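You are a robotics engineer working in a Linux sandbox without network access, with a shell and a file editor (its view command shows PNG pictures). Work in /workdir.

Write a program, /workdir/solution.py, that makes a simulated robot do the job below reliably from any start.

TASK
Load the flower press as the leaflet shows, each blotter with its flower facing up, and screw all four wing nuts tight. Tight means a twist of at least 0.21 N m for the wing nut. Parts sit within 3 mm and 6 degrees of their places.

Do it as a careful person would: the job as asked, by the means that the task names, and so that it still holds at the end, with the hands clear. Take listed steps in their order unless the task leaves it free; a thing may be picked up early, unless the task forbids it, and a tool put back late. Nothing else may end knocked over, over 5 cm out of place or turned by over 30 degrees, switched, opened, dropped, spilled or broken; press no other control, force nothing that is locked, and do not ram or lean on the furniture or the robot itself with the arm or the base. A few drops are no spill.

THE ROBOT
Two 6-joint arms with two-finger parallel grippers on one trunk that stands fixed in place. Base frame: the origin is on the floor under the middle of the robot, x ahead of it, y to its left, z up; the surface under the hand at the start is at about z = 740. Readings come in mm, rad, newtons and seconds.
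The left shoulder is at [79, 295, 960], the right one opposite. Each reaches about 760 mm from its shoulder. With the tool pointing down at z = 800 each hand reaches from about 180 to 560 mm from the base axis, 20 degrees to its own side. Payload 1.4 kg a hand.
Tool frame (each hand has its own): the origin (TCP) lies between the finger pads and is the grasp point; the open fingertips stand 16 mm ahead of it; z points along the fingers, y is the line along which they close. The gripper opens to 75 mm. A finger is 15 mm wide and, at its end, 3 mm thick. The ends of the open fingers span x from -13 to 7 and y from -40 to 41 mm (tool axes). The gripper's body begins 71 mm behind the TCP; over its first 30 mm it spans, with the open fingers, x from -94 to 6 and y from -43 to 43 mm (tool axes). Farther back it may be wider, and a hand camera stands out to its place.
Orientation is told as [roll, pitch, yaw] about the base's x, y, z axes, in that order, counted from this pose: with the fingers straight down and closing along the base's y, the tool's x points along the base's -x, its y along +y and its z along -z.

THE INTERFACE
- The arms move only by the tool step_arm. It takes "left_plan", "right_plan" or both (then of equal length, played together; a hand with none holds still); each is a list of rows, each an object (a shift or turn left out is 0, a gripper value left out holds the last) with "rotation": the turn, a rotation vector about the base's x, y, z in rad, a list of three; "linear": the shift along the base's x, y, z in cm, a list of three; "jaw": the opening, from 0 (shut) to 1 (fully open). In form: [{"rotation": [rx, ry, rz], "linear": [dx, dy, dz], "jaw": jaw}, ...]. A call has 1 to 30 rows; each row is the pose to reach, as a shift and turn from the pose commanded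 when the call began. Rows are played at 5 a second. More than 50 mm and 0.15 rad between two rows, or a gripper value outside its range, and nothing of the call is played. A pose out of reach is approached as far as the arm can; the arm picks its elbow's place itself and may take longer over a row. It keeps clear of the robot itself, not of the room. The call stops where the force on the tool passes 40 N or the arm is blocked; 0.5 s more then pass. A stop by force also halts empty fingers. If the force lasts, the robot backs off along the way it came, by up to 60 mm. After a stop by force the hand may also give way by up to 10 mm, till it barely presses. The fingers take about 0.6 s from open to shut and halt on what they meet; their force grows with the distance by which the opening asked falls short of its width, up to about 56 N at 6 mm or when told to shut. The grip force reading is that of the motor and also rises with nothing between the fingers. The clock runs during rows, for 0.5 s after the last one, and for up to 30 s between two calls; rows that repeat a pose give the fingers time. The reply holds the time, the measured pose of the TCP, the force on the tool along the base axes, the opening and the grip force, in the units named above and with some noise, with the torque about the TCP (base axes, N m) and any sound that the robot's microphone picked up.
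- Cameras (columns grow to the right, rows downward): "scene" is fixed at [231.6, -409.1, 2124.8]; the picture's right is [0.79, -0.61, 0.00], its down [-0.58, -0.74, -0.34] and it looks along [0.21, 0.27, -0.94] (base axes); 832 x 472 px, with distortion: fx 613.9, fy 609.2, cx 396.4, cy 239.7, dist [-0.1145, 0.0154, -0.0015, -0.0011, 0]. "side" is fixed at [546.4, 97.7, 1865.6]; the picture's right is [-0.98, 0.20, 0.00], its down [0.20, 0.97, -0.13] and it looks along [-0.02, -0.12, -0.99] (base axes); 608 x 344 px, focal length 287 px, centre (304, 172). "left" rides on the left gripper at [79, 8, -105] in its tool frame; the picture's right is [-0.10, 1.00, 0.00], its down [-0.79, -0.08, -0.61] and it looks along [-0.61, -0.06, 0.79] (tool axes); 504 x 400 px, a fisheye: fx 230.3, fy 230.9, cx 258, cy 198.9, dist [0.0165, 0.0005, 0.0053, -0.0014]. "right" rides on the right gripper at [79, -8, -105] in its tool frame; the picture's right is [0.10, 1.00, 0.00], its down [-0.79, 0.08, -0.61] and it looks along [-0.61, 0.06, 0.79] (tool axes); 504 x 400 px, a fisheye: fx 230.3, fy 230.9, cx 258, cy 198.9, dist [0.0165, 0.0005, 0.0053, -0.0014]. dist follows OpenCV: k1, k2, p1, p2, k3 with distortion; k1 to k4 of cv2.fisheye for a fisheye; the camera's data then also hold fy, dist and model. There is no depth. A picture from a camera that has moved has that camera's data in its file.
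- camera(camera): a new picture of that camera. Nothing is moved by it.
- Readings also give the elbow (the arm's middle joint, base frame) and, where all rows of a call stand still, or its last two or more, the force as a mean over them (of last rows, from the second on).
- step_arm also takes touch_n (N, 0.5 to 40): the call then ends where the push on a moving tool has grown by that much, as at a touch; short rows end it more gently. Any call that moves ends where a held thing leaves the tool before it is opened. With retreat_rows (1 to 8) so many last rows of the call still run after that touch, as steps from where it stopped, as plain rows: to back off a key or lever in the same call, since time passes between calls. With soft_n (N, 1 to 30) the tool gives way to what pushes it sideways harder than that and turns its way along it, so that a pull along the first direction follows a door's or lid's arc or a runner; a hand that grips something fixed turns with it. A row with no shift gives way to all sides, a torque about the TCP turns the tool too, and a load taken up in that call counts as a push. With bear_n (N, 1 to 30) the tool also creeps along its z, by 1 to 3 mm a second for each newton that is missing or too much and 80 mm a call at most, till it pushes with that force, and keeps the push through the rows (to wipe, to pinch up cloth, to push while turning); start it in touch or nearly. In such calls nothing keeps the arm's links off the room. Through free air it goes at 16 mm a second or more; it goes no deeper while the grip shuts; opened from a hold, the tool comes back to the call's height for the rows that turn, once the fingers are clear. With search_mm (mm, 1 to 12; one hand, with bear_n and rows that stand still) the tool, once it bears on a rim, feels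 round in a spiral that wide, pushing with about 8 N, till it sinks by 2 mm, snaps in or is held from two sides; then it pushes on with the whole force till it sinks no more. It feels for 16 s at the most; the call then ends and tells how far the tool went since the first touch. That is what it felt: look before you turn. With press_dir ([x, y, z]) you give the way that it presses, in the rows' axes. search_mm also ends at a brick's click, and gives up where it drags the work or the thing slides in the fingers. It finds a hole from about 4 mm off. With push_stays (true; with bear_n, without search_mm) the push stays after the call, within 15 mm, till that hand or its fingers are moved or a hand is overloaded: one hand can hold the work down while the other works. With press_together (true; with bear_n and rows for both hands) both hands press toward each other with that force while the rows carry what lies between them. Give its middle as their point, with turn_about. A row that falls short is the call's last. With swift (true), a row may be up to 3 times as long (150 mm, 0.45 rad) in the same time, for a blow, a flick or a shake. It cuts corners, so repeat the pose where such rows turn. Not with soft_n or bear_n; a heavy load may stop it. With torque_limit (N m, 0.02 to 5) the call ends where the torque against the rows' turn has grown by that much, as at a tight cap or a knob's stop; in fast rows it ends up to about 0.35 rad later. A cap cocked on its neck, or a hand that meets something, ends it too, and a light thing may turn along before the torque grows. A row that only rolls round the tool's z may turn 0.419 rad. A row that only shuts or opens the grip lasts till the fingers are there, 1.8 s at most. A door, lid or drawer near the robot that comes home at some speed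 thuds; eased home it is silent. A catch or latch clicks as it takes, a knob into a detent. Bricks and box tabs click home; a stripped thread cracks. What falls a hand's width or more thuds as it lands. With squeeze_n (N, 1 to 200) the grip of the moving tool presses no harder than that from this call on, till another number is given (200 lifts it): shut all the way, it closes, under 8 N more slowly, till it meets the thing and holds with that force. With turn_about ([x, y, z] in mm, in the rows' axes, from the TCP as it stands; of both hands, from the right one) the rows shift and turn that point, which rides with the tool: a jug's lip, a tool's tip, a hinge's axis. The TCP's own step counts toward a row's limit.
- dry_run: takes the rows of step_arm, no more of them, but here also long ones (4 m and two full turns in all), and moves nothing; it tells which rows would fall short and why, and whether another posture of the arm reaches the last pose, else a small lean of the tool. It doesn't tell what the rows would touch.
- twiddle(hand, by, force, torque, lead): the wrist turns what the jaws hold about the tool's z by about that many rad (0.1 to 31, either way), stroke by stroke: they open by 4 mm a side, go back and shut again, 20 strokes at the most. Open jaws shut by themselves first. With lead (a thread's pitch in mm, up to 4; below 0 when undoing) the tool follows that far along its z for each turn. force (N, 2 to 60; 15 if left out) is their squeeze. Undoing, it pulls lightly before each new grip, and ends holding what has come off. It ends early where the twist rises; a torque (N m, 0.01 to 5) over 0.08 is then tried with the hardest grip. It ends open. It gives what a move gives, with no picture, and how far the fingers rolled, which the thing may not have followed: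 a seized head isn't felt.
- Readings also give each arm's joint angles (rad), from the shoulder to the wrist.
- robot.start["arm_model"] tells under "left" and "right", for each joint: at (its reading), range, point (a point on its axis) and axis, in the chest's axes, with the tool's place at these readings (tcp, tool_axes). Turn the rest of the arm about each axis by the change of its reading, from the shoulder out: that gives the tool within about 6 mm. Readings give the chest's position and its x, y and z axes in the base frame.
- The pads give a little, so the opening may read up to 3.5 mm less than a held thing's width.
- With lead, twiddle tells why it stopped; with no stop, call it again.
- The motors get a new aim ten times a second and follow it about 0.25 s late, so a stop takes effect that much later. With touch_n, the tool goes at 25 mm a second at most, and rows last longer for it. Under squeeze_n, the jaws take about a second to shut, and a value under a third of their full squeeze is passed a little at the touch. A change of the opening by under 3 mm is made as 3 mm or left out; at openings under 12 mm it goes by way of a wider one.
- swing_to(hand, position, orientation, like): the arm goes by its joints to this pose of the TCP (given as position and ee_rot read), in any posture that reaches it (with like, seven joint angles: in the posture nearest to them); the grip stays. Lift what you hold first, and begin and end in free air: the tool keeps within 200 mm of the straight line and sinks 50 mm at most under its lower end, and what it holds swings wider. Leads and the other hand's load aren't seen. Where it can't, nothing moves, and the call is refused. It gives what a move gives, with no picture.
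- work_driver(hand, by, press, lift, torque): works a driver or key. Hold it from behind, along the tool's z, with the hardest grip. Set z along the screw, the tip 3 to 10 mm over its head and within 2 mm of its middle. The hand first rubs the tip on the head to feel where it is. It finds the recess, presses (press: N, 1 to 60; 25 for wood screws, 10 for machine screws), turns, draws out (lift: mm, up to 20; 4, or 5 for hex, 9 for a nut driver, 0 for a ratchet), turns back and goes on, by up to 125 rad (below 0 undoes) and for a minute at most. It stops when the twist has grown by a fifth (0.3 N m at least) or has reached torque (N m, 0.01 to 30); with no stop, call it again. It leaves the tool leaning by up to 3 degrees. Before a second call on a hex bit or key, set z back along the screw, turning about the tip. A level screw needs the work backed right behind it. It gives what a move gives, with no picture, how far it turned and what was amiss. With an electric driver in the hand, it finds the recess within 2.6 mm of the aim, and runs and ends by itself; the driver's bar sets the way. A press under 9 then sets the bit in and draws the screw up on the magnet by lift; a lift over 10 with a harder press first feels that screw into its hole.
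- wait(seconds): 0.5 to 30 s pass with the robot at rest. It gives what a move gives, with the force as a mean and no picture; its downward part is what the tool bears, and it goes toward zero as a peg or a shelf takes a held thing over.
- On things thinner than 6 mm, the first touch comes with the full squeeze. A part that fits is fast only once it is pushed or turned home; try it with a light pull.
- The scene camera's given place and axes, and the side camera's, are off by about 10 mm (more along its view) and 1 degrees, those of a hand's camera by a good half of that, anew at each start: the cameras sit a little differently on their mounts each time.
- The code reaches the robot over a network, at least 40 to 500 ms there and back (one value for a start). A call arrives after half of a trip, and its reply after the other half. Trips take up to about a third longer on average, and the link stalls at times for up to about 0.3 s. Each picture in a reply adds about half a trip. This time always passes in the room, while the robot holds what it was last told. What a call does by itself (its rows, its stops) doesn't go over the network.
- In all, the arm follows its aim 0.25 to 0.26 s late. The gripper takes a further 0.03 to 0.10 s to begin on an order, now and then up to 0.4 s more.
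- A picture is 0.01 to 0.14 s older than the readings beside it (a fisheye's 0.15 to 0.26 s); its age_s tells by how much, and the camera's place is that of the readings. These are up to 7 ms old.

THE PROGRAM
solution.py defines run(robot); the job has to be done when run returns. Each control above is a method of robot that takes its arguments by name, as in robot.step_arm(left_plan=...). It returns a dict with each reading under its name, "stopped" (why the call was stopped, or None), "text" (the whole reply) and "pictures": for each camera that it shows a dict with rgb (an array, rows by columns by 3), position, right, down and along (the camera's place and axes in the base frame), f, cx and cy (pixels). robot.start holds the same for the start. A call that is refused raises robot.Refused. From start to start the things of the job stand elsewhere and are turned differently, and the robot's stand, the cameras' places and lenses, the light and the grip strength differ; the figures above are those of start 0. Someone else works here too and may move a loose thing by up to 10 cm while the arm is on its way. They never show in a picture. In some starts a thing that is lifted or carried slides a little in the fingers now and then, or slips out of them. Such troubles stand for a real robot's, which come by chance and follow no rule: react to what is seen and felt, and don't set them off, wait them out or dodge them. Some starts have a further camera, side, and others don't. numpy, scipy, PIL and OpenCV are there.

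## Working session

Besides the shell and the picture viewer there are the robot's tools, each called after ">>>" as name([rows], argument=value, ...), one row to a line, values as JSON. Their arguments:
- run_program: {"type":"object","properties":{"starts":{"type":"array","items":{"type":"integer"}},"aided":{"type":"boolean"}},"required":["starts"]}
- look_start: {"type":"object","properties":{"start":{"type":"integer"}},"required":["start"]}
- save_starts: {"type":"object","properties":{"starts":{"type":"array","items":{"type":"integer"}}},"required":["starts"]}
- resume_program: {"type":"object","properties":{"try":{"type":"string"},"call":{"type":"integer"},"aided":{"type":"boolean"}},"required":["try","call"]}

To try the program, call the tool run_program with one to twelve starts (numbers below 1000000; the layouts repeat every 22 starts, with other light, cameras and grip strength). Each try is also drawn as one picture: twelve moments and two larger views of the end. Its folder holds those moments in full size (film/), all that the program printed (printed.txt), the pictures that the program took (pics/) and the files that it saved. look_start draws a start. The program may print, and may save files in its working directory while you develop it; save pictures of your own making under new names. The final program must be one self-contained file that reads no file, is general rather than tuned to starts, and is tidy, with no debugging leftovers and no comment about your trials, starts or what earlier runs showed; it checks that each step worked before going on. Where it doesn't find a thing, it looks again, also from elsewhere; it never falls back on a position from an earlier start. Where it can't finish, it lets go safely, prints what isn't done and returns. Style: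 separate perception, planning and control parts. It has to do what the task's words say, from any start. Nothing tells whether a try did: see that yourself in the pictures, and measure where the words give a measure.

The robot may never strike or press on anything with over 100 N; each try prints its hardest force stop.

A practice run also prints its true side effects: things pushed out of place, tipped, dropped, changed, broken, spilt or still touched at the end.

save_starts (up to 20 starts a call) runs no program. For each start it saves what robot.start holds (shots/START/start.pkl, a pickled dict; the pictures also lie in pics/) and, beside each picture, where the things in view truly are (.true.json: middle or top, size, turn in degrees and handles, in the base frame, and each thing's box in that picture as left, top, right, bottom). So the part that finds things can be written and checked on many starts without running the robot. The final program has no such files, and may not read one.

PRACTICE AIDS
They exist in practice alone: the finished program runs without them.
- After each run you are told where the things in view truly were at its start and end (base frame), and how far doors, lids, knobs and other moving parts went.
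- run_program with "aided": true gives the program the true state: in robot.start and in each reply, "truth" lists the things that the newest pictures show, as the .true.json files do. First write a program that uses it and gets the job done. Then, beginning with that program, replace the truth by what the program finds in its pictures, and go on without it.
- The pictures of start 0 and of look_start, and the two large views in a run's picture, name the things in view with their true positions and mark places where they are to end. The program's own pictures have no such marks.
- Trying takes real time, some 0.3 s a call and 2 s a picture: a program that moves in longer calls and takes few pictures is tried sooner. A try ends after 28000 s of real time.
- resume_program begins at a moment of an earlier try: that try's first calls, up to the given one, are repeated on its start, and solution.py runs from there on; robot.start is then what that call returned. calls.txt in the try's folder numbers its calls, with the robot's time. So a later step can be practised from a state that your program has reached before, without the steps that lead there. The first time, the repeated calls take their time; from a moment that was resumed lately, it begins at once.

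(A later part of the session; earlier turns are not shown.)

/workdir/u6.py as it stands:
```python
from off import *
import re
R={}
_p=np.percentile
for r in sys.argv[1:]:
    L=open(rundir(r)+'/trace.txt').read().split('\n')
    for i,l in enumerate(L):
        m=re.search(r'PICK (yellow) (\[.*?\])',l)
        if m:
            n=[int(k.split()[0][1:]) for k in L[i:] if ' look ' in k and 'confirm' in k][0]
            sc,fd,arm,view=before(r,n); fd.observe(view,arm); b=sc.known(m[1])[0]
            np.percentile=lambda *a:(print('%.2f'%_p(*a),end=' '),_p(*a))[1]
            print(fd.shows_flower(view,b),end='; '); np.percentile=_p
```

```bash
cd /workdir; cat src/p7_job.py src/p6_skills.py; cat harness.py; cat stub.sh build.py
```

```text
# ======================================================================================
# The job
# ======================================================================================

class Job:
    """Goes through the leaflet's steps, and after a setback makes the hands free and tries the step again."""

    TRIES, PATIENCE = 24, 1500.0
    LOADING_LEEWAY, TURNING_LEEWAY = 35.0, 14.0

    def __init__(self, robot):
        self.scene = Scene(robot.start)
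        self.finder = Finder(self.scene)
        self.crew = Crew(robot, self.finder)
        self.scout = Scout(self.finder, self.crew)
        self.handler, self.screwer = Handler(self.scout), Screwer(self.scout)
        self.troubles = (Setback, robot.Refused)
        self.steps, self.base_way, self.placed, self.flaws = leaflet_steps(), [], {}, []
        nuts = [index for index, (kind, _) in enumerate(self.steps) if kind == "nut"]
        self.to_do = [("find the kit", self.scout.survey)]
        for index in range(len(self.steps)):
            self.to_do.append((f"put the {self._name(index)} on", functools.partial(self._load, index)))
            if index in nuts:
                self.to_do.append((f"run the {self._name(index)} down", functools.partial(self._run_down, index)))
        for verb, index in itertools.product(("tighten", "retighten"), nuts):
            self.to_do.append((f"{verb} the {self._name(index)}", functools.partial(self._tighten, index)))
        self.to_do.append(("slide the press back", self._return_base))

    def _name(self, index):
        kind, seat = self.steps[index]
        end = "" if kind in PLATES else "far " if seat[0, 3] > 0 else "near "
        return f"{kind} blotter" if kind in BLOTTERS else f"{end}{'left' if seat[1, 3] > 0 else 'right'} {kind}"

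    def carry_out(self):
        while self.to_do and self._persist(*self.to_do[0]):
            self.to_do.pop(0)

    def _persist(self, title, action):
        """Tries a step until it works, so many times and for so many seconds at most."""
        deadline = self.crew.clock + self.PATIENCE
        for _ in range(self.TRIES):
            try:
                action()
                return True
            except self.troubles as trouble:
                print(f"While trying to {title}: {trouble}.")
                self.free_hands()
            if self.crew.clock > deadline:
                break
        return False

    def free_hands(self):
        """Sets down what a hand still holds, and lifts both clear with open fingers."""
        for hand in self.crew.hands:
            for remedy in [self._set_down] * 3 + [self._withdraw]:
                try:
                    remedy(hand)
                except self.troubles as trouble:
                    print(f"While freeing the {hand.name} hand: {trouble}.")

    def _set_down(self, hand):
        if hand.held:
            hand.rise()
        if hand.held and hand.arm.opening > 3:
            self.handler.put_down(hand, hand.pose[:2, 3], self.base_way)

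    def _withdraw(self, hand):
        if hand.held:
            self.scene.lose(hand.held)
        if hand.pose[2, 3] < TRAVEL_Z - 15:
            hand.glide([hand.reading], 10.0)
            hand.set_opening(min(hand.arm.opening + 10, FULL_OPENING))
            hand.rise()

    def _bring_base(self, leeway):
        """Makes sure that the base is known and stands where it is worked on, or by the leeway nearer to the trunk."""
        scene = self.scene
        self.scout.find("tray", 2)
        self.scout.find("base")
        for _ in range(8):
            poses = base_route(scene)
            (x, y), yaw = poses[0][:2, 3] - poses[-1][:2, 3], abs(yaw_of(poses[0]))
            if STUD_Y * yaw - leeway < x < 20 and abs(y) < 45 and yaw < 0.3:
                return
            self.base_way = self.base_way or poses
            obstacles = in_the_way(scene, poses)
            if obstacles:
                self._set_aside(obstacles[0], poses)
            else:
                self.handler.slide_base(poses)
        raise Setback("the base doesn't come within reach")

    def _set_aside(self, body, reserved=()):
        """Moves the body to bare table in front, as upright as can be, or else makes room round it."""
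        scene, tried = self.scene, self.handler.tried
        if body.kind in BRASS and not self.finder.is_settled(body):
            self.scout.inspect(body)
        grasps = [] if lying_on(scene, body) else grasps_of(scene, body, tried)
        if not grasps:
            others = lying_on(scene, body) or [other for other in scene.loose(*PLATES, *BRASS) if other is not body]
            gaps = [Relief([other]).gap_to(body) for other in others]
            grasps = grasps_of(scene, others[int(np.argmin(gaps))], tried) if others and min(gaps) < 25 else []
        hemmed_in = scene.relief(body).gap_to(body) < 12
        change_tack = sum(np.linalg.norm(pose[:3, 3] - body.position) < 45 for pose in tried) % 3 == 2
        if body.kind in BRASS and (not grasps or hemmed_in and (grasps[0].firmness < 0.4) != change_tack):
            push = plan_push(scene, body, tried)
            if push:
                self.handler.push(body, *push)
                return self.scout.inspect(body)
        if not grasps:
            scene.lose(body)
            raise Setback(f"there is no way to take the {body.kind}")
        self.handler.pick(grasps[0])
        hand, body = self.crew.call(grasps[0].arm), grasps[0].body
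        near = (300.0, 0.0) if body.kind in PLATES else (330.0, scene.base.position[1] + 210 * hand.arm.side)
        self.handler.put_down(hand, np.array(near), [*self.base_way, *reserved])
        if body.kind in BRASS:
            self.scout.inspect(body)
        else:
            hand.look(INVENTORY)

    def _put_on(self, index, grasp, seat):
        hand = self.crew.call(grasp.arm)
        self.handler.pick(grasp)
        self.handler.thread(hand, seat)
        self.placed[index] = grasp.body
        if grasp.body.kind in BLOTTERS and not self.finder.shows_flower(hand.view, grasp.body):
            self.flaws.append(f"turn the {self._name(index)} so that its flower shows")

    def _load(self, index):
        """Puts a part of the step's kind on, unless one is seen there. One that lies badly is first laid anew."""
        scene, (kind, seat) = self.scene, self.steps[index]
        for _ in range(12):
            self._bring_base(self.LOADING_LEEWAY)
            strays = sum(body.strayed for body in scene.missing(kind))
            self.scout.find(kind, max(len(scene.loose(kind)) + strays, 1))
            place = (scene.base.pose @ seat)[:3, 3]
            first, *others = sorted(scene.loose(kind),
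                                    key=lambda body: np.linalg.norm(body.position - place) + 150 * lies_over(body))
            if np.linalg.norm((first.position - place) * [1, 1, 0.4]) < 4 and lean_of(first.pose) < 0.1:
                place[2] = max(place[2], first.position[2] * (kind == "nut"))
                scene.reset(first, make_pose(place, first.pose[:3, :3]), spread(0.5, 2, 0.005, 0.01), scene.base)
                self.placed[index] = first
                return
            if kind in BRASS and not self.finder.is_settled(first):
                self.scout.inspect(first)
                continue
            for body in [first] + (others if kind in PLATES else []):
                plan = plan_loading(scene, body, seat, self.handler.tried)
                if plan:
                    return self._put_on(index, *plan)
            self._set_aside(first)
        raise Setback(f"the {kind} doesn't come to lie so that it can be put on")

    def _run_down(self, index):
        if self.placed[index].carrier is not self.scene.base:
            self._load(index)
        self._bring_base(self.TURNING_LEEWAY)
        self.screwer.run_down(self.placed[index], self.steps[index][1])

    def _tighten(self, index):
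        self._bring_base(self.TURNING_LEEWAY)
        self.screwer.tighten(self.placed[index])

    def _return_base(self):
        """Slides the press back the way it came, and stops a little short so as to keep off the leaflet."""
        base, poses = self.scene.base, list(way_back(self.scene, self.base_way))
        for _ in range(4):
            self.scout.find("base")
            distances = [np.linalg.norm(pose[:3, 3] - base.position) for pose in poses]
            if not poses or distances[-1] < 18:
                break
            self.handler.slide_base([base.pose] + poses[np.argmin(distances):])
        if self.base_way and np.linalg.norm(self.base_way[0][:3, 3] - base.position) > 45:
            raise Setback("the press doesn't come back to its place")

    def finish(self):
        self.free_hands()
        for hand in self.crew.hands:
            try:
                self.crew.park(hand)
            except self.troubles as trouble:
                print(f"While parking the {hand.name} hand: {trouble}.")
        left_over = self.flaws + [title for title, _ in self.to_do]
        if left_over:
            print(f"Not done: {'; '.join(left_over)}.")
        else:
            print("The press is loaded and all four wing nuts are tight.")


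def run(robot):
    job = Job(robot)
    try:
        job.carry_out()
    finally:
        job.finish()
# ======================================================================================
# Control: looking round, moving parts and turning nuts
# ======================================================================================

class Scout:
    """Takes the hands' cameras to where things can be seen."""

    SEARCH_POINTS = grid([520.0, 610.0, 420.0, 300.0], np.arange(-480, 481, 120.0), TABLE_Z).reshape(-1, 3)

    def __init__(self, finder, crew):
        self.finder, self.scene, self.crew = finder, finder.scene, crew

    def look_at(self, point, distance, seek=INVENTORY, swing=0.0, arm=None):
        """Looks at the point with this arm, or else the nearer; the hand, or None if there is no such viewpoint."""
        for arm in [arm] if arm else self.scene.arms_near(point):
            pose = viewpoint(arm, np.asarray(point, float), distance, swing)
            if pose is not None:
                hand = self.crew.call(arm)
                hand.travel(pose, opening=FULL_OPENING)
                hand.look(seek)
                return hand
        return None

    def calibrate(self, hand):
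        """Calibrates a hand's camera, before other backgrounds too if the fingers stand out badly."""
        fits, nominal = [], hand.arm.mount
        for x, y, pitch in ((460, 250, 0.25), (420, 350, 0.45), (270, 330, 0.0)):
            hand.arm.mount = nominal
            hand.travel(tool_pose([x, y * hand.arm.side, 900], 0, pitch))
            fits.append((hand.calibrate_camera(), hand.arm.mount))
            if fits[-1][0] > 0.52:
                break
        hand.arm.mount = max(fits, key=lambda fit: fit[0])[1]

    def survey(self):
        """Each hand finds its tray; both find the base, which ties their estimates together; then come the parts."""
        scene, finder = self.scene, self.finder
        for hand in self.crew.hands:
            if hand.arm not in finder.found_by.values():
                self.calibrate(self.crew.call(hand.arm))
            for x, y in ((470, 320), (470, 220), (420, 400), (540, 320), (400, 250)):
                if not any(finder.found_by[tray] is hand.arm for tray in scene.known("tray")):
                    self.look_at([x, y * hand.arm.side, TABLE_Z], 230, ("tray",) + PLATES, arm=hand.arm)
        if scene.missing("tray"):
            raise Setback("a tray isn't to be seen")
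        for arm in scene.arms.values():
            arm.side_room = max(arm.side * tray.position[1] for tray in scene.known("tray")) + ROOM_PAST_TRAY
        lane = np.mean([apply(tray.pose, [0, -TRAY_Y, 0]) for tray in scene.known("tray")], axis=0)
        arms = scene.arms_near(lane)[::-1]
        for (back, distance), arm in itertools.product(((30, 190), (60, 150), (110, 200), (0, 220), (180, 200)), arms):
            if not finder.linked and not (scene.base.found and finder.found_by[scene.base] is arm):
                point = (scene.base.position if scene.base.found else lane) - [back, 0, 0]
                hand = self.look_at(point, distance, ["base"], arm=arm)
                if hand and scene.base.found and finder.found_by[scene.base] is not arm:
                    finder.link(hand.view, arm)
        if not finder.linked:
            raise Setback("the base isn't to be seen by both hands")
        for tray in scene.known("tray"):
            for x in (-70, 40):
                self.look_at(apply(tray.pose, [x, SMALL_PARTS_Y, 0]), 130)

    def find(self, kind, count=1):
        """Looks round, first where such things were last seen, until so many loose ones are known."""
        scene = self.scene
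        if len(scene.loose(kind)) >= count:
            return
        hints = [np.r_[body.position[:2], TABLE_Z] for body in scene.missing(kind) if body in self.finder.found_by]
        if kind in BRASS:
            hints += [apply(tray.pose, [x, SMALL_PARTS_Y, 0]) for tray in scene.known("tray") for x in (70, -40)]
        nearest = hints[0] if hints else np.array([500.0, 0.0, TABLE_Z])
        points = hints + sorted(self.SEARCH_POINTS, key=lambda point: np.linalg.norm(point - nearest))
        for swing, point in itertools.product((0.0, 0.7, -0.7), points):
            self.look_at(point, 135 if kind in BRASS else 190, swing=swing)
            if len(scene.loose(kind)) >= count:
                return
        raise Setback(f"no {kind} is to be seen")

    def confirm(self, hand, body):
        """Whether the body is where it is thought to be, as seen from where the hand is or else from other sides."""
        hand.look()
        for swing in (0.0, 0.7, -0.7):
            if not self.finder.borne_out(body):
                self.look_at(body.position, 110, (), swing)
        return self.finder.borne_out(body)

    def inspect(self, body):
        """Settles from several close views what a stray brass thing is and how it lies."""
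        spot, sightings = apply(body.pose, body.points.mean(0)), []
        for other in self.scene.loose(*BRASS):
            if np.linalg.norm(other.position - body.position) < 12:
                self.scene.lose(other)
        for swing in (0.9, -0.9, 0.0):
            hand = self.look_at(spot, 85, (), swing) or self.look_at(spot, 110, (), swing / 2)
            if hand:
                sightings.append((hand.view, self.finder.brass_evidence(hand.view, hand.arm)))
                arm = hand.arm
        if not (sightings and self.finder.adopt(sightings, arm, spot, body)):
            raise Setback(f"the {body.kind} isn't where it was seen")


class Handler:
    """Picks parts up, threads them onto the studs or puts them down, and slides the base."""

    def __init__(self, scout):
        self.scout, self.finder, self.scene, self.crew = scout, scout.finder, scout.scene, scout.crew
< truncated lines 302-517 >
...""
        x, y, z = nut.local[:3, 3]
        return apply(self.scene.base.pose, [np.sign(x) * HOLE_X, np.sign(y) * STUD_Y, z])

    def _grip_pose(self, nut, yaw, depth=5.0):
        """The upright tool with its fingertips so deep beside the hub, which keeps them off the washer."""
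        return tool_pose(self._axis(nut) - depth * UP, yaw) @ make_pose([1.5, 0, -FINGER_REACH])

    def _see(self, hand, nut, turned=0.0):
        """Looks at the nut after the hand may have turned it by so much; False if shade hides both it and the press."""
        scene = self.scene
        scene.reset(nut, make_pose(self._axis(nut), turn(UP * (yaw_of(nut.pose) + turned))),
                    spread(0.15, 0.5, 0.003, 0.1), scene.base)
        scene.loosen(scene.base, spread(0.7, 0, 0, 0.015))
        hand.look()
        if not scene.base.found:
            raise Setback("the press isn't where it should be")
        finder = self.finder
        return finder.borne_out(scene.base) | (finder.borne_out(nut) or finder.find_wings(hand.view, hand.arm, nut))

    def _approach(self, nut, offset, opening, depth=5.0):
        """Brings the better hand round the nut, closing at this angle to its wings; the hand and its range of yaws."""
        arm, low, high = plan_turning(self.scene, nut, offset)
        if high - low < LEAST_TURNING_RANGE:
            raise Setback("no hand can turn the nut where the base stands")
        hand = self.crew.call(arm)

        def goal(height):
            return raised(self._grip_pose(nut, first_yaw(nut, offset, high), depth), height)

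        hand.travel(goal(40), opening=opening)
        if not self._see(hand, nut) and not self.scout.confirm(hand, self.scene.base):
            self.scene.lose(self.scene.base)
            raise Setback("the press isn't where it should be")
        self.crew.call(arm).travel(goal(30), opening=opening)
        hand.descend(goal(18), 6.0)
        self._see(hand, nut)
        yaw = heading_of(hand.pose) + wrap(heading_of(goal(0)) - heading_of(hand.pose), np.pi)
        hand.settle(self._grip_pose(nut, np.clip(yaw, low, high), depth), 1.2)
        return hand, low, high

    def _sweep(self, hand, nut, angle, sink=0.0, **options):
        """Turns the hand about the stud, aiming off in height as on a descent."""
        start = heading_of(hand.pose)
        yaws = start + angle * np.linspace(0, 1, int(abs(angle) / 0.33) + 2)[1:]
        commands = [raised(hand.reading_for(self._grip_pose(nut, yaw)), hand.lag[2] - sink) for yaw in yaws]
        return hand.play(commands + commands[-1:], swift=True, **options)

    def run_down(self, nut, seat):
        """Turns the nut by half turns until it bears on its washer."""
        hand, low, high = self._approach(nut, 0.0, 46.0)
        misses = 0
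        for stroke in range(26):
            hand.set_opening(0, SQUEEZE["nut"])
            start, gripped = heading_of(hand.pose), hand.arm.opening > 24
            misses = 0 if gripped else misses + 1
            if misses == 3:
                hand.set_opening(46.0)
                hand.rise()
                if not self.scout.confirm(hand, nut):
                    self.scene.lose(nut)
                raise Setback("the fingers don't meet the nut's wings")
            angle = -min(np.pi, start - low) if gripped else 0.0
            free = self._sweep(hand, nut, angle, 4.0 if stroke < 3 else 0.0, torque_limit=self.SEATING_TORQUE)
            turned = heading_of(hand.pose) - start
            hand.set_opening(46.0)
            nut.restore(nut.local, np.r_[UP * turned / (2 * np.pi), np.zeros(3)])
            self._see(hand, nut, turned)
            if not free and nut.local[2, 3] < seat[2, 3] + 2.0:
                return hand.shift(30)
            self._sweep(hand, nut, first_yaw(nut, 0.0, high) - heading_of(hand.pose))
            hand.lag[2] += np.clip(0.7 * (self._grip_pose(nut, 0)[2, 3] - hand.pose[2, 3]), -2, 2)
        raise Setback("the nut doesn't come down on its washer")

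    def _turn_in_place(self, hand, nut, angle):
        """Swings the command slowly about the stud, whatever it presses with."""
        pivot = hand.commanded[:3, 3] + self._axis(nut) - hand.pose[:3, 3]
        axis = hand.reading[:3, :3] @ hand.pose[:3, :3].T @ UP
        hand.glide([swung(hand.commanded, pivot, axis * angle)], 5.0, self.STEP / 2, hold=2)

    def _turn_until(self, hand, nut, torque, last_yaw):
        """Turns in small steps until the nut resists with this torque, the yaw is reached or the base turns along."""
        scene, base_yaw, felt = self.scene, yaw_of(self.scene.base.pose), [hand.twist_torque]
        while heading_of(hand.pose) > last_yaw + self.STEP and len(felt) < 60:
            self._turn_in_place(hand, nut, -self.STEP * (0.6 if felt[-1] > 0.2 else 1.0))
            felt.append(hand.twist_torque)
            if np.mean(felt[-2:]) > torque or felt[-1] > 1.3 * torque:
                return True
            if felt[-1] > 0.22:
                scene.loosen(scene.base, spread(1.5, 0, 0, 0.03))
                scene.loosen(nut, spread(0, 0.1, 0, 0.07))
                hand.look()
                if abs(wrap(yaw_of(scene.base.pose) - base_yaw)) > 0.12:
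                    break
        return False

    def tighten(self, nut):
        """Turns the nut until it resists with the tight torque.

        Once the pads bear on the wings the hand presses down, which keeps the base from turning along.
        """
        for attempt in range(6):
            hand, low, _ = self._approach(nut, np.pi / 2, 34.0, 3.5 - attempt % 2)
            hand.set_opening(0)
            if not 8 < hand.arm.opening < 16:
                raise Setback("the pads don't lie on the nut's hub")
            hand.shift(hand.reading[2, 3] - hand.commanded[2, 3])
            start, tight = heading_of(hand.pose), False
            if self._turn_until(hand, nut, self.BEARING_TORQUE, low):
                press = self.PRESS + 4 * attempt
                hand.shift(-press, 8.0)
                tight = self._turn_until(hand, nut, self.TIGHT_TORQUE, max(low, heading_of(hand.pose) - 0.8))
                self._turn_in_place(hand, nut, self.STEP)
                hand.shift(press, 8.0)
            hand.set_opening(34.0)
            hand.shift(30)
            self._see(hand, nut, min(heading_of(hand.pose) - start + self.PAD_PLAY, 0.0))
            if tight:
                return
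        raise Setback("the nut doesn't come tight")


"""dev harness: trace, snapshots, checkpoints. solution.py = stub that calls harness.run"""
import sys, os, pickle, time, traceback, json
sys.path.insert(0,'/workdir')
import lib
from dev import *
T0=time.time(); TR=None; R=None; JOB=None; CFG={}
def log(*a):
    TR.write('#%d '%R.n+' '.join(str(x) for x in a)+'\n'); TR.flush()
def where():
    return '>'.join(f.name for f in traceback.extract_stack() if f.filename.endswith('lib.py') and f.name not in('run','carry_out','look','play','glide','<lambda>','_see'))
def ints(v): return '['+','.join('%.0f'%x for x in v)+']'
def f1(v): return '['+','.join('%.1f'%x for x in np.ravel(v))+']'
class Rec:
    def __init__(self,robot):
        self.r=robot; self.start=robot.start; self.Refused=robot.Refused; self.n=0; self.last=robot.start; self.lastpic={}; self.clock=0
    def __reduce__(self): return (int,())
    def __getattr__(self,k):
        f=getattr(self.r,k)
        def g(**kw):
            if time.time()-T0>CFG.get('real',9000) or self.clock>CFG.get('sim',4500) or os.path.exists('/workdir/STOP'): log('TIMEOUT'); raise Stop()
            try: rep=f(**kw)
            except self.Refused as e:
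                self.n+=1; log('REFUSED',e,where()); raise
            self.n+=1; self.clock=rep.get('clock',self.clock)
            if k=='camera': self.lastpic=rep; return rep
            self.last=rep
            extra=[l for l in rep['text'].split('\n') if not l.startswith(('left','right','chest','clock','head'))]
            extra+=[v for k2,v in rep.items() if 'out of reach' in k2]
            h='left' if 'left_plan' in kw else 'right'
            log('   mv',h[0],len(kw.get(h+'_plan',[])),f1(rep[h+'_position']),'w%.1f'%rep[h+'_width'],'F',ints(rep[h+'_force']),'T%.2f'%rep[h+'_torque'][2],where(),*(['!!',rep.get('stopped'),extra] if extra or rep.get('stopped') else []))
            return rep
        return g
ABS=[]
_abs=Scene.absorb
def absorb(self,view,arm,bodies,*a):
    r=_abs(self,view,arm,bodies,*a); c='a' if len(bodies)>len(self.riding_on(self.base)) or not bodies else bodies[0].kind[0]; ABS.append((c.upper() if r>=(a[0] if a else .4) else c)+('%d'%(r*100) if c=='a' else '')); return r
Scene.absorb=absorb
def light(sc):
    ix={m:i for i,m in enumerate(sc.members)}
    return sc.covariance[np.triu_indices(len(sc.covariance))],[{k:(ix.get(v) if k=='carrier' else v) for k,v in vars(m).items() if k not in('boxes','edges','parts','points') or isinstance(m,Arm)} for m in sc.members]
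_look=Hand.look
def look(self,seek=()):
    sc=self.scene; before=set(sc.known()); t=time.process_time()
    pickle.dump(light(sc),open('c/l%04d.pkl'%(R.n+1),'wb')); ref=min(sc.known() or [self],key=lambda b:np.linalg.norm(b.pose[:3,3]-self.pose[:3,3])+1e3*(b is self.held)); p0=inverse(ref.pose)@self.pose; del ABS[:]
    _look(self,seek)
    inn=twist_between(p0,inverse(ref.pose)@self.pose)
    now=set(sc.known()); truth=R.lastpic.get('truth')
    s='look %s %s'%(self.name[0],where())+''.join(' +'+b.kind+ints(b.position) for b in now-before)+''.join(' -'+b.kind+ints(b.position) for b in before-now)
    s+=' | '+' '.join('%s%.2f'%(b.kind[:3],b.support) for b in sc.known() if b.seen>10 and (b.support<0.5 or b is sc.base or b is self.held))
    b=self.held
    if b is not None: s+=' | held '+f1(b.local[:3,3])
    if b is not None and b is not sc.base and sc.base.found and np.linalg.norm(b.position-sc.base.position)<130:
        loc=inverse(sc.base.pose)@b.pose; s+=' rel '+f1(loc[:3,3])+' lean%.0f'%np.degrees(lean_of(loc))
        if truth:
            tb=versus(sc.base,truth); tt=versus(b,truth)
            if tb and tt:
                B=level_pose(*(np.array(tb[0]['centre'])-[0,0,34]),np.radians(tb[0]['yaw'])); B=B@level_pose(0,0,0,np.pi/2*round(wrap(yaw_of(sc.base.pose)-yaw_of(B))/(np.pi/2)))
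                s+=' true '+f1(apply(inverse(B),tt[0]['centre']))+' tilt%.0f'%tt[0]['tilt']
    log(s,'inn%.1f/%.1f'%(np.linalg.norm(inn[:3]),57.3*np.linalg.norm(inn[3:])),''.join(ABS),'%.1fs'%(time.process_time()-t))
    self.view.blockers=sc.blockers(); im=draw(self.view,sc.known(),1.5); cv2.putText(im,'%d %s'%(R.n,where()[-50:]),(6,20),0,0.55,(255,255,255),2)
    cv2.imwrite('s/%04d.jpg'%R.n,im,[cv2.IMWRITE_JPEG_QUALITY,85])
    if truth: open('truth.jsonl','a').write(json.dumps([R.n,[(t['name'],t['centre'],t['yaw'],t['tilt']) for t in truth]])+'\n')
Hand.look=look
_desc=Hand.descend
def desc(self,goal,*a,**k):
    l0=self.lag.copy(); z0=self.pose[2,3]; _desc(self,goal,*a,**k); log('   desc',self.name[0],'from %.0f'%(z0-goal[2,3]),'miss',f1(twist_between(goal,self.pose)*[1,1,1,57.3,57.3,57.3]),'used',f1(l0[:3]),'lag',f1(twist_between(self.reading,self.commanded)[:3]))
Hand.descend=desc
_si=Setback.__init__
def sinit(self,*a): _si(self,*a); log('SETBACK',*a,where())
Setback.__init__=sinit
_pick=Handler.pick
def pick(self,g):
    log('PICK',g.body.kind,ints(g.body.position),'lean%.0f'%np.degrees(lean_of(g.body.pose)),'L' if g.arm is self.scene.arms['left'] else 'R','pitch%.2f along%d lift%.1f firm%.2f slack%d width%.1f ahead%.0f head%.2f'%(g.pitch,g.along,g.lift,g.firmness,g.slack,g.width,g.ahead,heading_of(g.pose)),'HUB'*int(g.by_hub),'gr'*int(g.grounded))
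    return _pick(self,g)
Handler.pick=pick
_put=Handler.put_down
def put(self,hand,*a):
    b=hand.held; so=hand.set_opening
    def so2(*x,**k):
        log('PUT',b.kind,f1(b.position),'lean%.0f roll%.0f pitch%.2f yaw%.2f tilt%.2f'%(np.degrees(lean_of(b.pose)),np.degrees(np.arcsin(b.pose[2,1])),np.arcsin(-hand.pose[2,0]),heading_of(hand.pose),np.arcsin(hand.pose[2,1])),'low%.1f tips%.1f'%(apply(b.pose,b.points)[:,2].min(),fingertip_height(hand.pose))); return so(*x,**k)
    hand.set_opening=so2
    try: return _put(self,hand,*a)
    finally: del hand.set_opening
Handler.put_down=put
_push=Handler.push
def push(self,b,arm,poses,shift):
    log('PUSH',b.kind,ints(b.position),ints(shift),[round(float(fingertip_height(p))) for p in poses]); return _push(self,b,arm,poses,shift)
Handler.push=push
_insp=Scout.inspect
def insp(self,b):
    _insp(self,b); log('INSPECT',b.kind,f1(b.position),'lean%.0f roll%.0f sup%.2f'%(np.degrees(lean_of(b.pose)),np.degrees(np.arcsin(b.pose[2,1])),b.support))
Scout.inspect=insp
_cal=Hand.calibrate_camera
def cal(self):
    n=self.arm.mount; s=_cal(self); log('CAL',self.name,'%.2f'%s,f1(twist_between(n,self.arm.mount)*[1,1,1,57.3,57.3,57.3])); return s
Hand.calibrate_camera=cal
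class Stop(BaseException): pass
class Steps(list):
    def pop(self,i):
        r=list.pop(self,i); checkpoint(); return r
def checkpoint():
    j=JOB
    if not j.to_do: return
    views=[h.view for h in j.crew.hands]; tr=j.troubles; j.troubles=None
    for h in j.crew.hands: h.view=None
    pickle.dump((R.n,j),open('c/%04d.pkl'%R.n,'wb')); j.troubles=tr
    for h,v in zip(j.crew.hands,views): h.view=v
    log('STEP',j.to_do[0][0],'t=%d real=%d cpu=%d'%(R.clock,time.time()-T0,time.process_time()))
    if CFG.get('stop') and CFG['stop'] in j.to_do[0][0]: raise Stop()
def run(robot,**cfg):
    global TR,R,JOB
    CFG.update(cfg); os.makedirs('s',exist_ok=True); os.makedirs('c',exist_ok=True)
    TR=open('trace.txt','w'); R=Rec(robot); t0=time.time()
    if cfg.get('resume'):
        R.n,JOB=pickle.load(open('/workdir/runs/'+cfg['resume']+'.pkl','rb')); JOB.troubles=(Setback,robot.Refused)
        for h in JOB.crew.hands: h.robot=R; h.take_in(robot.start)
        for h in JOB.crew.hands if cfg.get('refind') else (): h._find_command()
    else:
        JOB=Job(R); JOB.to_do=Steps(JOB.to_do)
    if cfg.get('tries'): JOB.TRIES=cfg['tries']
    try:
        if cfg.get('script'): cfg['script'](JOB,R,log)
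        else: JOB.carry_out()
        del JOB.to_do[1:]; JOB.finish()
    except Stop: print('stopped on purpose')
    except Exception: print(traceback.format_exc()[-1200:]); log('CRASH',traceback.format_exc())
    print('calls',R.n,'clock %d real %d'%(R.clock,time.time()-t0))
#!/bin/bash
# usage: stub.sh "resume='021_start7/c/0100',stop='washer'"
cd /workdir && python build.py && cat > solution.py <<F
import os, sys
os.environ['OMP_NUM_THREADS']='1'
sys.path.insert(0,'/workdir')
import harness
def run(robot): harness.run(robot,$1)
F
python -c "import harness"
import glob,sys
def source(pattern='p*'): return ''.join(open(f).read() for f in sorted(glob.glob(f'/workdir/src/{pattern}.py')))
if __name__=='__main__':
    s=source()
    open('/workdir/lib.py','w').write(s)
    if len(sys.argv)>1:
        extra=''.join('\n\n'+open(f).read() for f in sys.argv[1:] if f!='final')
        open('/workdir/solution.py','w').write(s.rstrip()+'\n'+extra)
```

```bash
cd /workdir; sed -i 's/PICK (yellow)/PICK (yellow|pink|purple|blue)/' u6.py; OMP_NUM_THREADS=1 python u6.py 036_start{137,138,139,140,142,149,143,144,150,151,153,152} 2>&1 | tail; echo
cat > flake.py <<'E'
import ast,sys,builtins,symtable,collections,re
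src=open(sys.argv[1]).read(); t=symtable.symtable(src,'x','exec'); top={s.get_name() for s in t.get_symbols() if s.is_assigned() or s.is_imported() or s.is_namespace()}
def walk(t):
    for s in t.get_symbols():
        if s.is_global() and s.is_referenced() and s.get_name() not in top and not hasattr(builtins,s.get_name()): print('undefined',s.get_name(),t.get_name(),t.get_lineno())
        if t.get_type()=='function' and s.is_local() and not s.is_referenced() and not s.get_name().startswith(('_','.')) and s.get_name()!='self':
            def used(t,n): return any((n in c.get_identifiers() and c.lookup(n).is_free()) for c in t.get_children())
            if not used(t,s.get_name()): print('unused',s.get_name(),t.get_name(),t.get_lineno())
    for c in t.get_children(): walk(c)
walk(t)
words=collections.Counter(re.findall(r'\w+',src)); tree=ast.parse(src)
for n in top:
    if words[n]<2: print('unused top',n)
for n in ast.walk(tree):
    if isinstance(n,ast.FunctionDef) and words[n.name]<2: print('unused def',n.name)
    if isinstance(n,ast.Attribute) and isinstance(n.ctx,ast.Store) and words[n.attr]<2: print('unused attr',n.attr)
E
python flake.py lib.py; sed -n 105,330p src/p6_skills.py
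```

```text
0.36 True; 0.36 True; 0.17 True; 0.39 True; 0.38 True; 0.43 True; 0.22 True; 0.40 True; 0.38 True; 0.41 True; 0.20 True; 0.39 True; 0.34 True; 0.34 True; 0.18 True; 0.36 True; 0.35 True; 0.36 True; 0.19 True; 0.39 True; 0.35 True; 0.41 True; 0.18 True; 0.38 True; 0.36 True; 0.38 True; 0.17 True; 0.38 True; 0.31 True; 0.33 True; 0.13 True; 0.37 True; 0.35 True; 0.34 True; 0.19 True; 0.36 True; 0.34 True; 0.35 True; 0.18 True; 0.37 True; 0.36 True; 0.37 True; 0.18 True; 0.38 True; 0.34 True; 0.36 True; 0.16 True; 0.38 True; 
unused radius cylinder 222
unused line search 505
unused start __init__ 799
unused kinds known 817
unused kinds missing 822
unused carrier riding_on 831
unused left_out relief 835
unused pinch _reconsider 1067
unused score _placements 1128
unused kind _pegs 1317
unused top leaflet_steps 1361
unused kind leaflet_steps 1361
unused openings finger_points 1420
unused relief headroom 1445
unused pose headroom 1445
unused shifts headroom 1445
unused everything plan_push 1584
unused tool plan_push 1584
unused lifts plan_push 1584
unused points lying_on 1607
unused seat plan_loading 1614
unused x base_route 1680
unused y base_route 1680
unused yaw base_route 1680
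unused swept in_the_way 1698
unused last in_the_way 1698
unused others way_back 1705
unused arm turning_range 1736
unused point turning_range 1736
unused radius stir 1891
unused robot __init__ 1925
unused nut _sweep 2304
unused sink _sweep 2304
        self.scout, self.finder, self.scene, self.crew = scout, scout.finder, scout.scene, scout.crew
        self.tried = []

    def _see(self, hand, *bodies, seek=()):
        """Looks, once more if need be, and insists that the bodies are where they are thought to be."""
        for _ in range(2):
            hand.look(seek)
            doubtful = [body for body in bodies if not self.finder.borne_out(body)]
            if not doubtful:
                return
        if doubtful[0].carrier is None:
            self.scene.lose(doubtful[0])
        raise Setback(f"the {doubtful[0].kind} isn't where it should be")

    def pick(self, grasp):
        hand, body, planned = self.crew.call(grasp.arm), grasp.body, grasp.pose
        self.tried.append(planned)
        self.finder.inspected.pop(body, None)

        def follow(distance, angle):
            """Moves the grasp along with the body's estimate, unless that has changed by more than this."""
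            earlier = grasp.pose
            shift, swing = np.linalg.norm(twist_between(earlier, grasp.follow()).reshape(2, 3), axis=1)
            if shift > distance or swing > angle or hand.arm.room(grasp.pose) < 0:
                raise Setback(f"the {body.kind} lies otherwise than planned for")
            if grasp.go_deep(self.scene.relief(body), 1, [grasp.ahead]) < 0.04:
                raise Setback(f"there is no room to take the {body.kind}")
            return grasp.pose

        tolerance = grasp.tolerance
        hand.travel(raised(planned, 60), opening=grasp.opening)
        self._see(hand, body, seek=INVENTORY)
        hand.descend(raised(follow(25, 0.45), 30), 10.0)
        self._see(hand, body)
        hand.settle(raised(follow(10, 0.3), 14), 2 * tolerance.max())
        for _ in range(3):
            hand.settle(grasp.pose, tolerance, touch=grasp.grounded)
            hand.look()
            miss = hand.miss(follow(6, 0.35), grasp.grounded)
            if np.all(miss < 1.4 * tolerance):
                break
        if miss.max() > 3.5:
            raise Setback(f"the fingers don't get round the {body.kind}")
        hand.set_opening(0, SQUEEZE.get(body.kind, 10.0))
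        if not grasp.suits(hand.arm.opening):
            hand.set_opening(grasp.opening)
            hand.rise()
            self.scene.loosen(body, spread(3, 0.2, 0.002, 0.1))
            if body.kind in BRASS:
                self.scout.inspect(body)
            raise Setback(f"the fingers didn't get hold of the {body.kind}")
        self._take(hand, grasp)
        hand.glide([raised(hand.commanded, height) for height in (0, 0, 12, 32)], [1.0, 1.0, 3.0, 10.0])
        if body.kind in BRASS and not lies_over(body):
            hand.set_opening(0, FIRM_SQUEEZE[body.kind])
        if lies_over(body):
            hand.look()
        else:
            self._see(hand, body)

    def _take(self, hand, grasp):
        """Enters the body as held, centred between the pads and squared to them."""
        body, middle, closing = grasp.body, grasp.line[:3, 3], hand.pose[:3, 1]
        axis = body.pose[:3, 2] if grasp.by_hub else closing if body.kind == "washer" else grasp.line[:3, 1]
        pose = swung(body.pose, middle, np.cross(axis, closing) * np.sign(axis @ closing))
        pose = shifted(pose, closing * ((hand.pose[:3, 3] - middle) @ closing))
        loose = 4.0 if lies_over(body) else 1.0
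        self.scene.reset(body, pose, np.array([1.0, 0.5, 0.6, 0.02, 0.03, 0.03]) * loose, hand.arm)

    def thread(self, hand, seat):
        """Brings the held part over its studs, finds them, slides it down and lets it go."""
        scene, body, base = self.scene, hand.held, self.scene.base
        holes = holes_of(body.kind)
        entry = raised(seat, STUD_TOP + underside(body.kind) - seat[2, 3])

        def goal(height):
            return base.pose @ raised(entry, height) @ inverse(body.local)

        def gaps():
            """Looks; how far the holes are beside their studs' tips, and how high over them."""
            self._see(hand, body, base)
            if hand.arm.room(goal(0), goal(25)) < 0 or abs(np.arcsin(goal(0)[2, 0])) > PITCHES[-1] + 0.1:
                raise Setback(f"the {body.kind} has turned in the fingers")
            offsets = apply(inverse(base.pose) @ body.pose, holes) - apply(entry, holes)
            return np.linalg.norm(offsets[:, :2], axis=1).max(), offsets[:, 2].max()

        scene.loosen(base, spread(1.0, 0, 0, 0.01))
        hand.travel(goal(32), speed=28.0)
        scene.loosen(body, spread(0.4, 0.4, 0.01, 0.01))
        gaps()
        hand.descend(goal(11), 7.0)
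        gaps()
        misses = 0
        for attempt in range(18):
            aim = 0.45 * np.sqrt(max(misses - 1, 0)) * turn(UP * 2.4 * misses)[:, 0]
            hand.descend(shifted(goal(3), aim), 3.0)
            if gaps()[0] > 1.0 + np.linalg.norm(aim) + 0.1 * attempt:
                continue
            hand.descend(shifted(goal(-9), aim), 3.0, may_touch=True)
            beside, height = gaps()
            if beside < 2.5 and height > -3.5:
                if body.kind in BRASS and height > -2.5:
                    scene.impose_height(body, holes[0], base.position[2] + STUD_TOP - 0.3, 0.4)
                hand.stir(4.0)
                beside, height = gaps()
            if beside < 2.5 and height < -3.5:
                return self._let_slide(hand, body, seat, goal, gaps)
            misses += 1
        raise Setback(f"the {body.kind} doesn't find its studs")

    def _let_slide(self, hand, body, seat, goal, gaps):
        """Lowers a threaded part till the fingertips are just over what lies below, or a nut meets the thread."""
        scene = self.scene
        tips = apply(inverse(body.local), hand_points(round(hand.arm.opening), round(hand.arm.opening))[0])
        below = max(-tips[:, 2].min() - underside(body.kind), 0.0)
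        height = -11.0 if body.kind == "nut" else seat[2, 3] - underside(body.kind) - STUD_TOP + below + 1.5
        if height < -9:
            hand.glide([nudged(hand.reading_for(goal(height)), hand.lag)], 5.0)
            if body.kind != "nut" and gaps()[1] > height + 4:
                hand.stir(3.0)
        if body.kind == "nut":
            local = inverse(scene.base.pose) @ body.pose
            seat = level_pose(*seat[:2, 3], local[2, 3], yaw_of(local))
        hand.set_opening(min(hand.arm.opening / body.squash + 12, FULL_OPENING))
        body.squash = 1.0
        deviations = spread(0.4, 1.0, 0.005, 0.1 if body.kind == "nut" else 0.005)
        scene.reset(body, scene.base.pose @ seat, deviations, scene.base)
        hand.shift(TRAVEL_Z - 20 - hand.pose[2, 3])
        if not self.scout.confirm(hand, body):
            scene.lose(body)
            raise Setback(f"the {body.kind} isn't to be seen on the press")
        self.tried.clear()

    def put_down(self, hand, near, reserved):
        body = hand.held
        goal = plan_putting_down(self.scene, hand.arm, body, near, reserved, self.tried)
        if goal is None:
            raise Setback(f"there is no free place for the {body.kind}")
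        self.tried.append(goal)
        hand.travel(raised(goal, 45), speed=28.0)
        hand.look()
        goal = raised(goal, TABLE_Z - lowest_point(goal, body))
        hand.descend(raised(goal, 12), 8.0)
        hand.descend(raised(goal, -3), 3.0, may_touch=True)
        if np.linalg.norm(hand.pose[:3, 3] - goal[:3, 3]) > 12:
            raise Setback(f"the {body.kind} doesn't come down on the table")
        hand.set_opening(min(hand.arm.opening / body.squash + 12, FULL_OPENING))
        rest = level_pose(*body.position[:2], TABLE_Z + underside(body.kind), heading_of(body.pose))
        self.scene.lose(body)
        self.scene.sight(body, hand.arm, rest, spread(3, 0.2, 0.002, 0.1))
        hand.shift(50)

    def push(self, body, arm, poses, shift):
        """Sweeps the body along with the fingertips, and takes it to have gone by the shift.

        The arm sinks a little as it sweeps, so it aims high over a tray's rim.
        """
        hand = self.crew.call(arm)
        sweep = [raised(pose, 2.0 * (fingertip_height(pose) > TABLE_Z + TRAY_FLOOR + 2)) for pose in poses[1:]]
        self.tried.append(poses[0])
        hand.travel(raised(poses[0], 45), opening=PUSH_OPENING)
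        hand.look()
        hand.descend(raised(poses[0], 16), 8.0)
        hand.look()
        hand.settle(poses[0], 2.0, touch=True)
        try:
            hand.glide([nudged(hand.reading_for(pose), hand.lag) for pose in sweep], 4.0)
        finally:
            self.scene.sight(body, arm, shifted(body.pose, shift), spread(4, 1, 0.2, 0.3))
        hand.glide([hand.reading, raised(hand.reading, 40)], 10.0)

    def slide_base(self, poses):
        """Slides the base along the poses, with the fingers spread inside it."""
        scene, base = self.scene, self.scene.base
        plan = plan_base_grip(scene, poses)
        if plan is None:
            raise Setback("no hand reaches the base")
        arm, local, (entering, holding) = plan
        hand = self.crew.call(arm)
        hand.travel(raised(base.pose @ local, 65), opening=entering)
        self._see(hand, base, seek=INVENTORY)
        hand.descend(raised(base.pose @ local, 32), 10.0)
        self._see(hand, base)
        if np.linalg.norm(base.position - poses[0][:3, 3]) > 15:
            raise Setback("the base stands otherwise than planned for")
        if hand.settle(base.pose @ local, 2.0, 7.0) > 5:
            raise Setback("the fingers don't get into the base")
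        hand.set_opening(holding)
        scene.reset(base, base.pose, spread(1.5, 1, 0.01, 0.02), arm)
        try:
            for stretch in [poses[first:first + 6] for first in range(1, len(poses), 6)]:
                hand.move(*(pose @ local for pose in stretch), speed=12.0)
                scene.loosen(base, spread(1.5, 1, 0.01, 0.03))
                scene.unsettle(arm, 1.0)
                hand.look()
            rest = np.clip(poses[-1][:3, 3] - base.position, -DRAG_LAG, DRAG_LAG) * [1, 1, 0]
            hand.glide([shifted(hand.commanded, rest)], 6.0)
            hand.glide([hand.reading], 6.0)
        finally:
            scene.sight(base, arm, level_pose(*base.position[:2], TABLE_Z, yaw_of(base.pose)), spread(3, 0, 0, 0.03))
            hand.set_opening(entering)
            hand.rise()
        self._see(hand, base, seek=INVENTORY)


class Screwer:
    """Runs wing nuts down by their wing tips, and tightens them with the pads across the hub."""

    # The torques are as read, which includes about 0.04 N m of the wrist's own friction.
    SEATING_TORQUE, BEARING_TORQUE, TIGHT_TORQUE = 0.12, 0.15, 0.34
    PRESS, STEP, PAD_PLAY = 30.0, 0.07, 0.33

    def __init__(self, scout):
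        self.scout, self.finder, self.scene, self.crew = scout, scout.finder, scout.scene, scout.crew

    def _axis(self, nut):
        """The top of the nut's hub, taken to be on its stud."""
        x, y, z = nut.local[:3, 3]
        return apply(self.scene.base.pose, [np.sign(x) * HOLE_X, np.sign(y) * STUD_Y, z])

    def _grip_pose(self, nut, yaw, depth=5.0):
        """The upright tool with its fingertips so deep beside the hub, which keeps them off the washer."""
        return tool_pose(self._axis(nut) - depth * UP, yaw) @ make_pose([1.5, 0, -FINGER_REACH])

    def _see(self, hand, nut, turned=0.0):
        """Looks at the nut after the hand may have turned it by so much; False if shade hides both it and the press."""
```

```bash
cd /workdir; rm -f STOP; ./stub.sh "real=9500,sim=4500"; cat solution.py; df -h . | tail -1; du -sh runs
```

```text
import os, sys
os.environ['OMP_NUM_THREADS']='1'
sys.path.insert(0,'/workdir')
import harness
def run(robot): harness.run(robot,real=9500,sim=4500)
/dev/vda        252G  8.6G   73G  11% /
6.9G	runs
```

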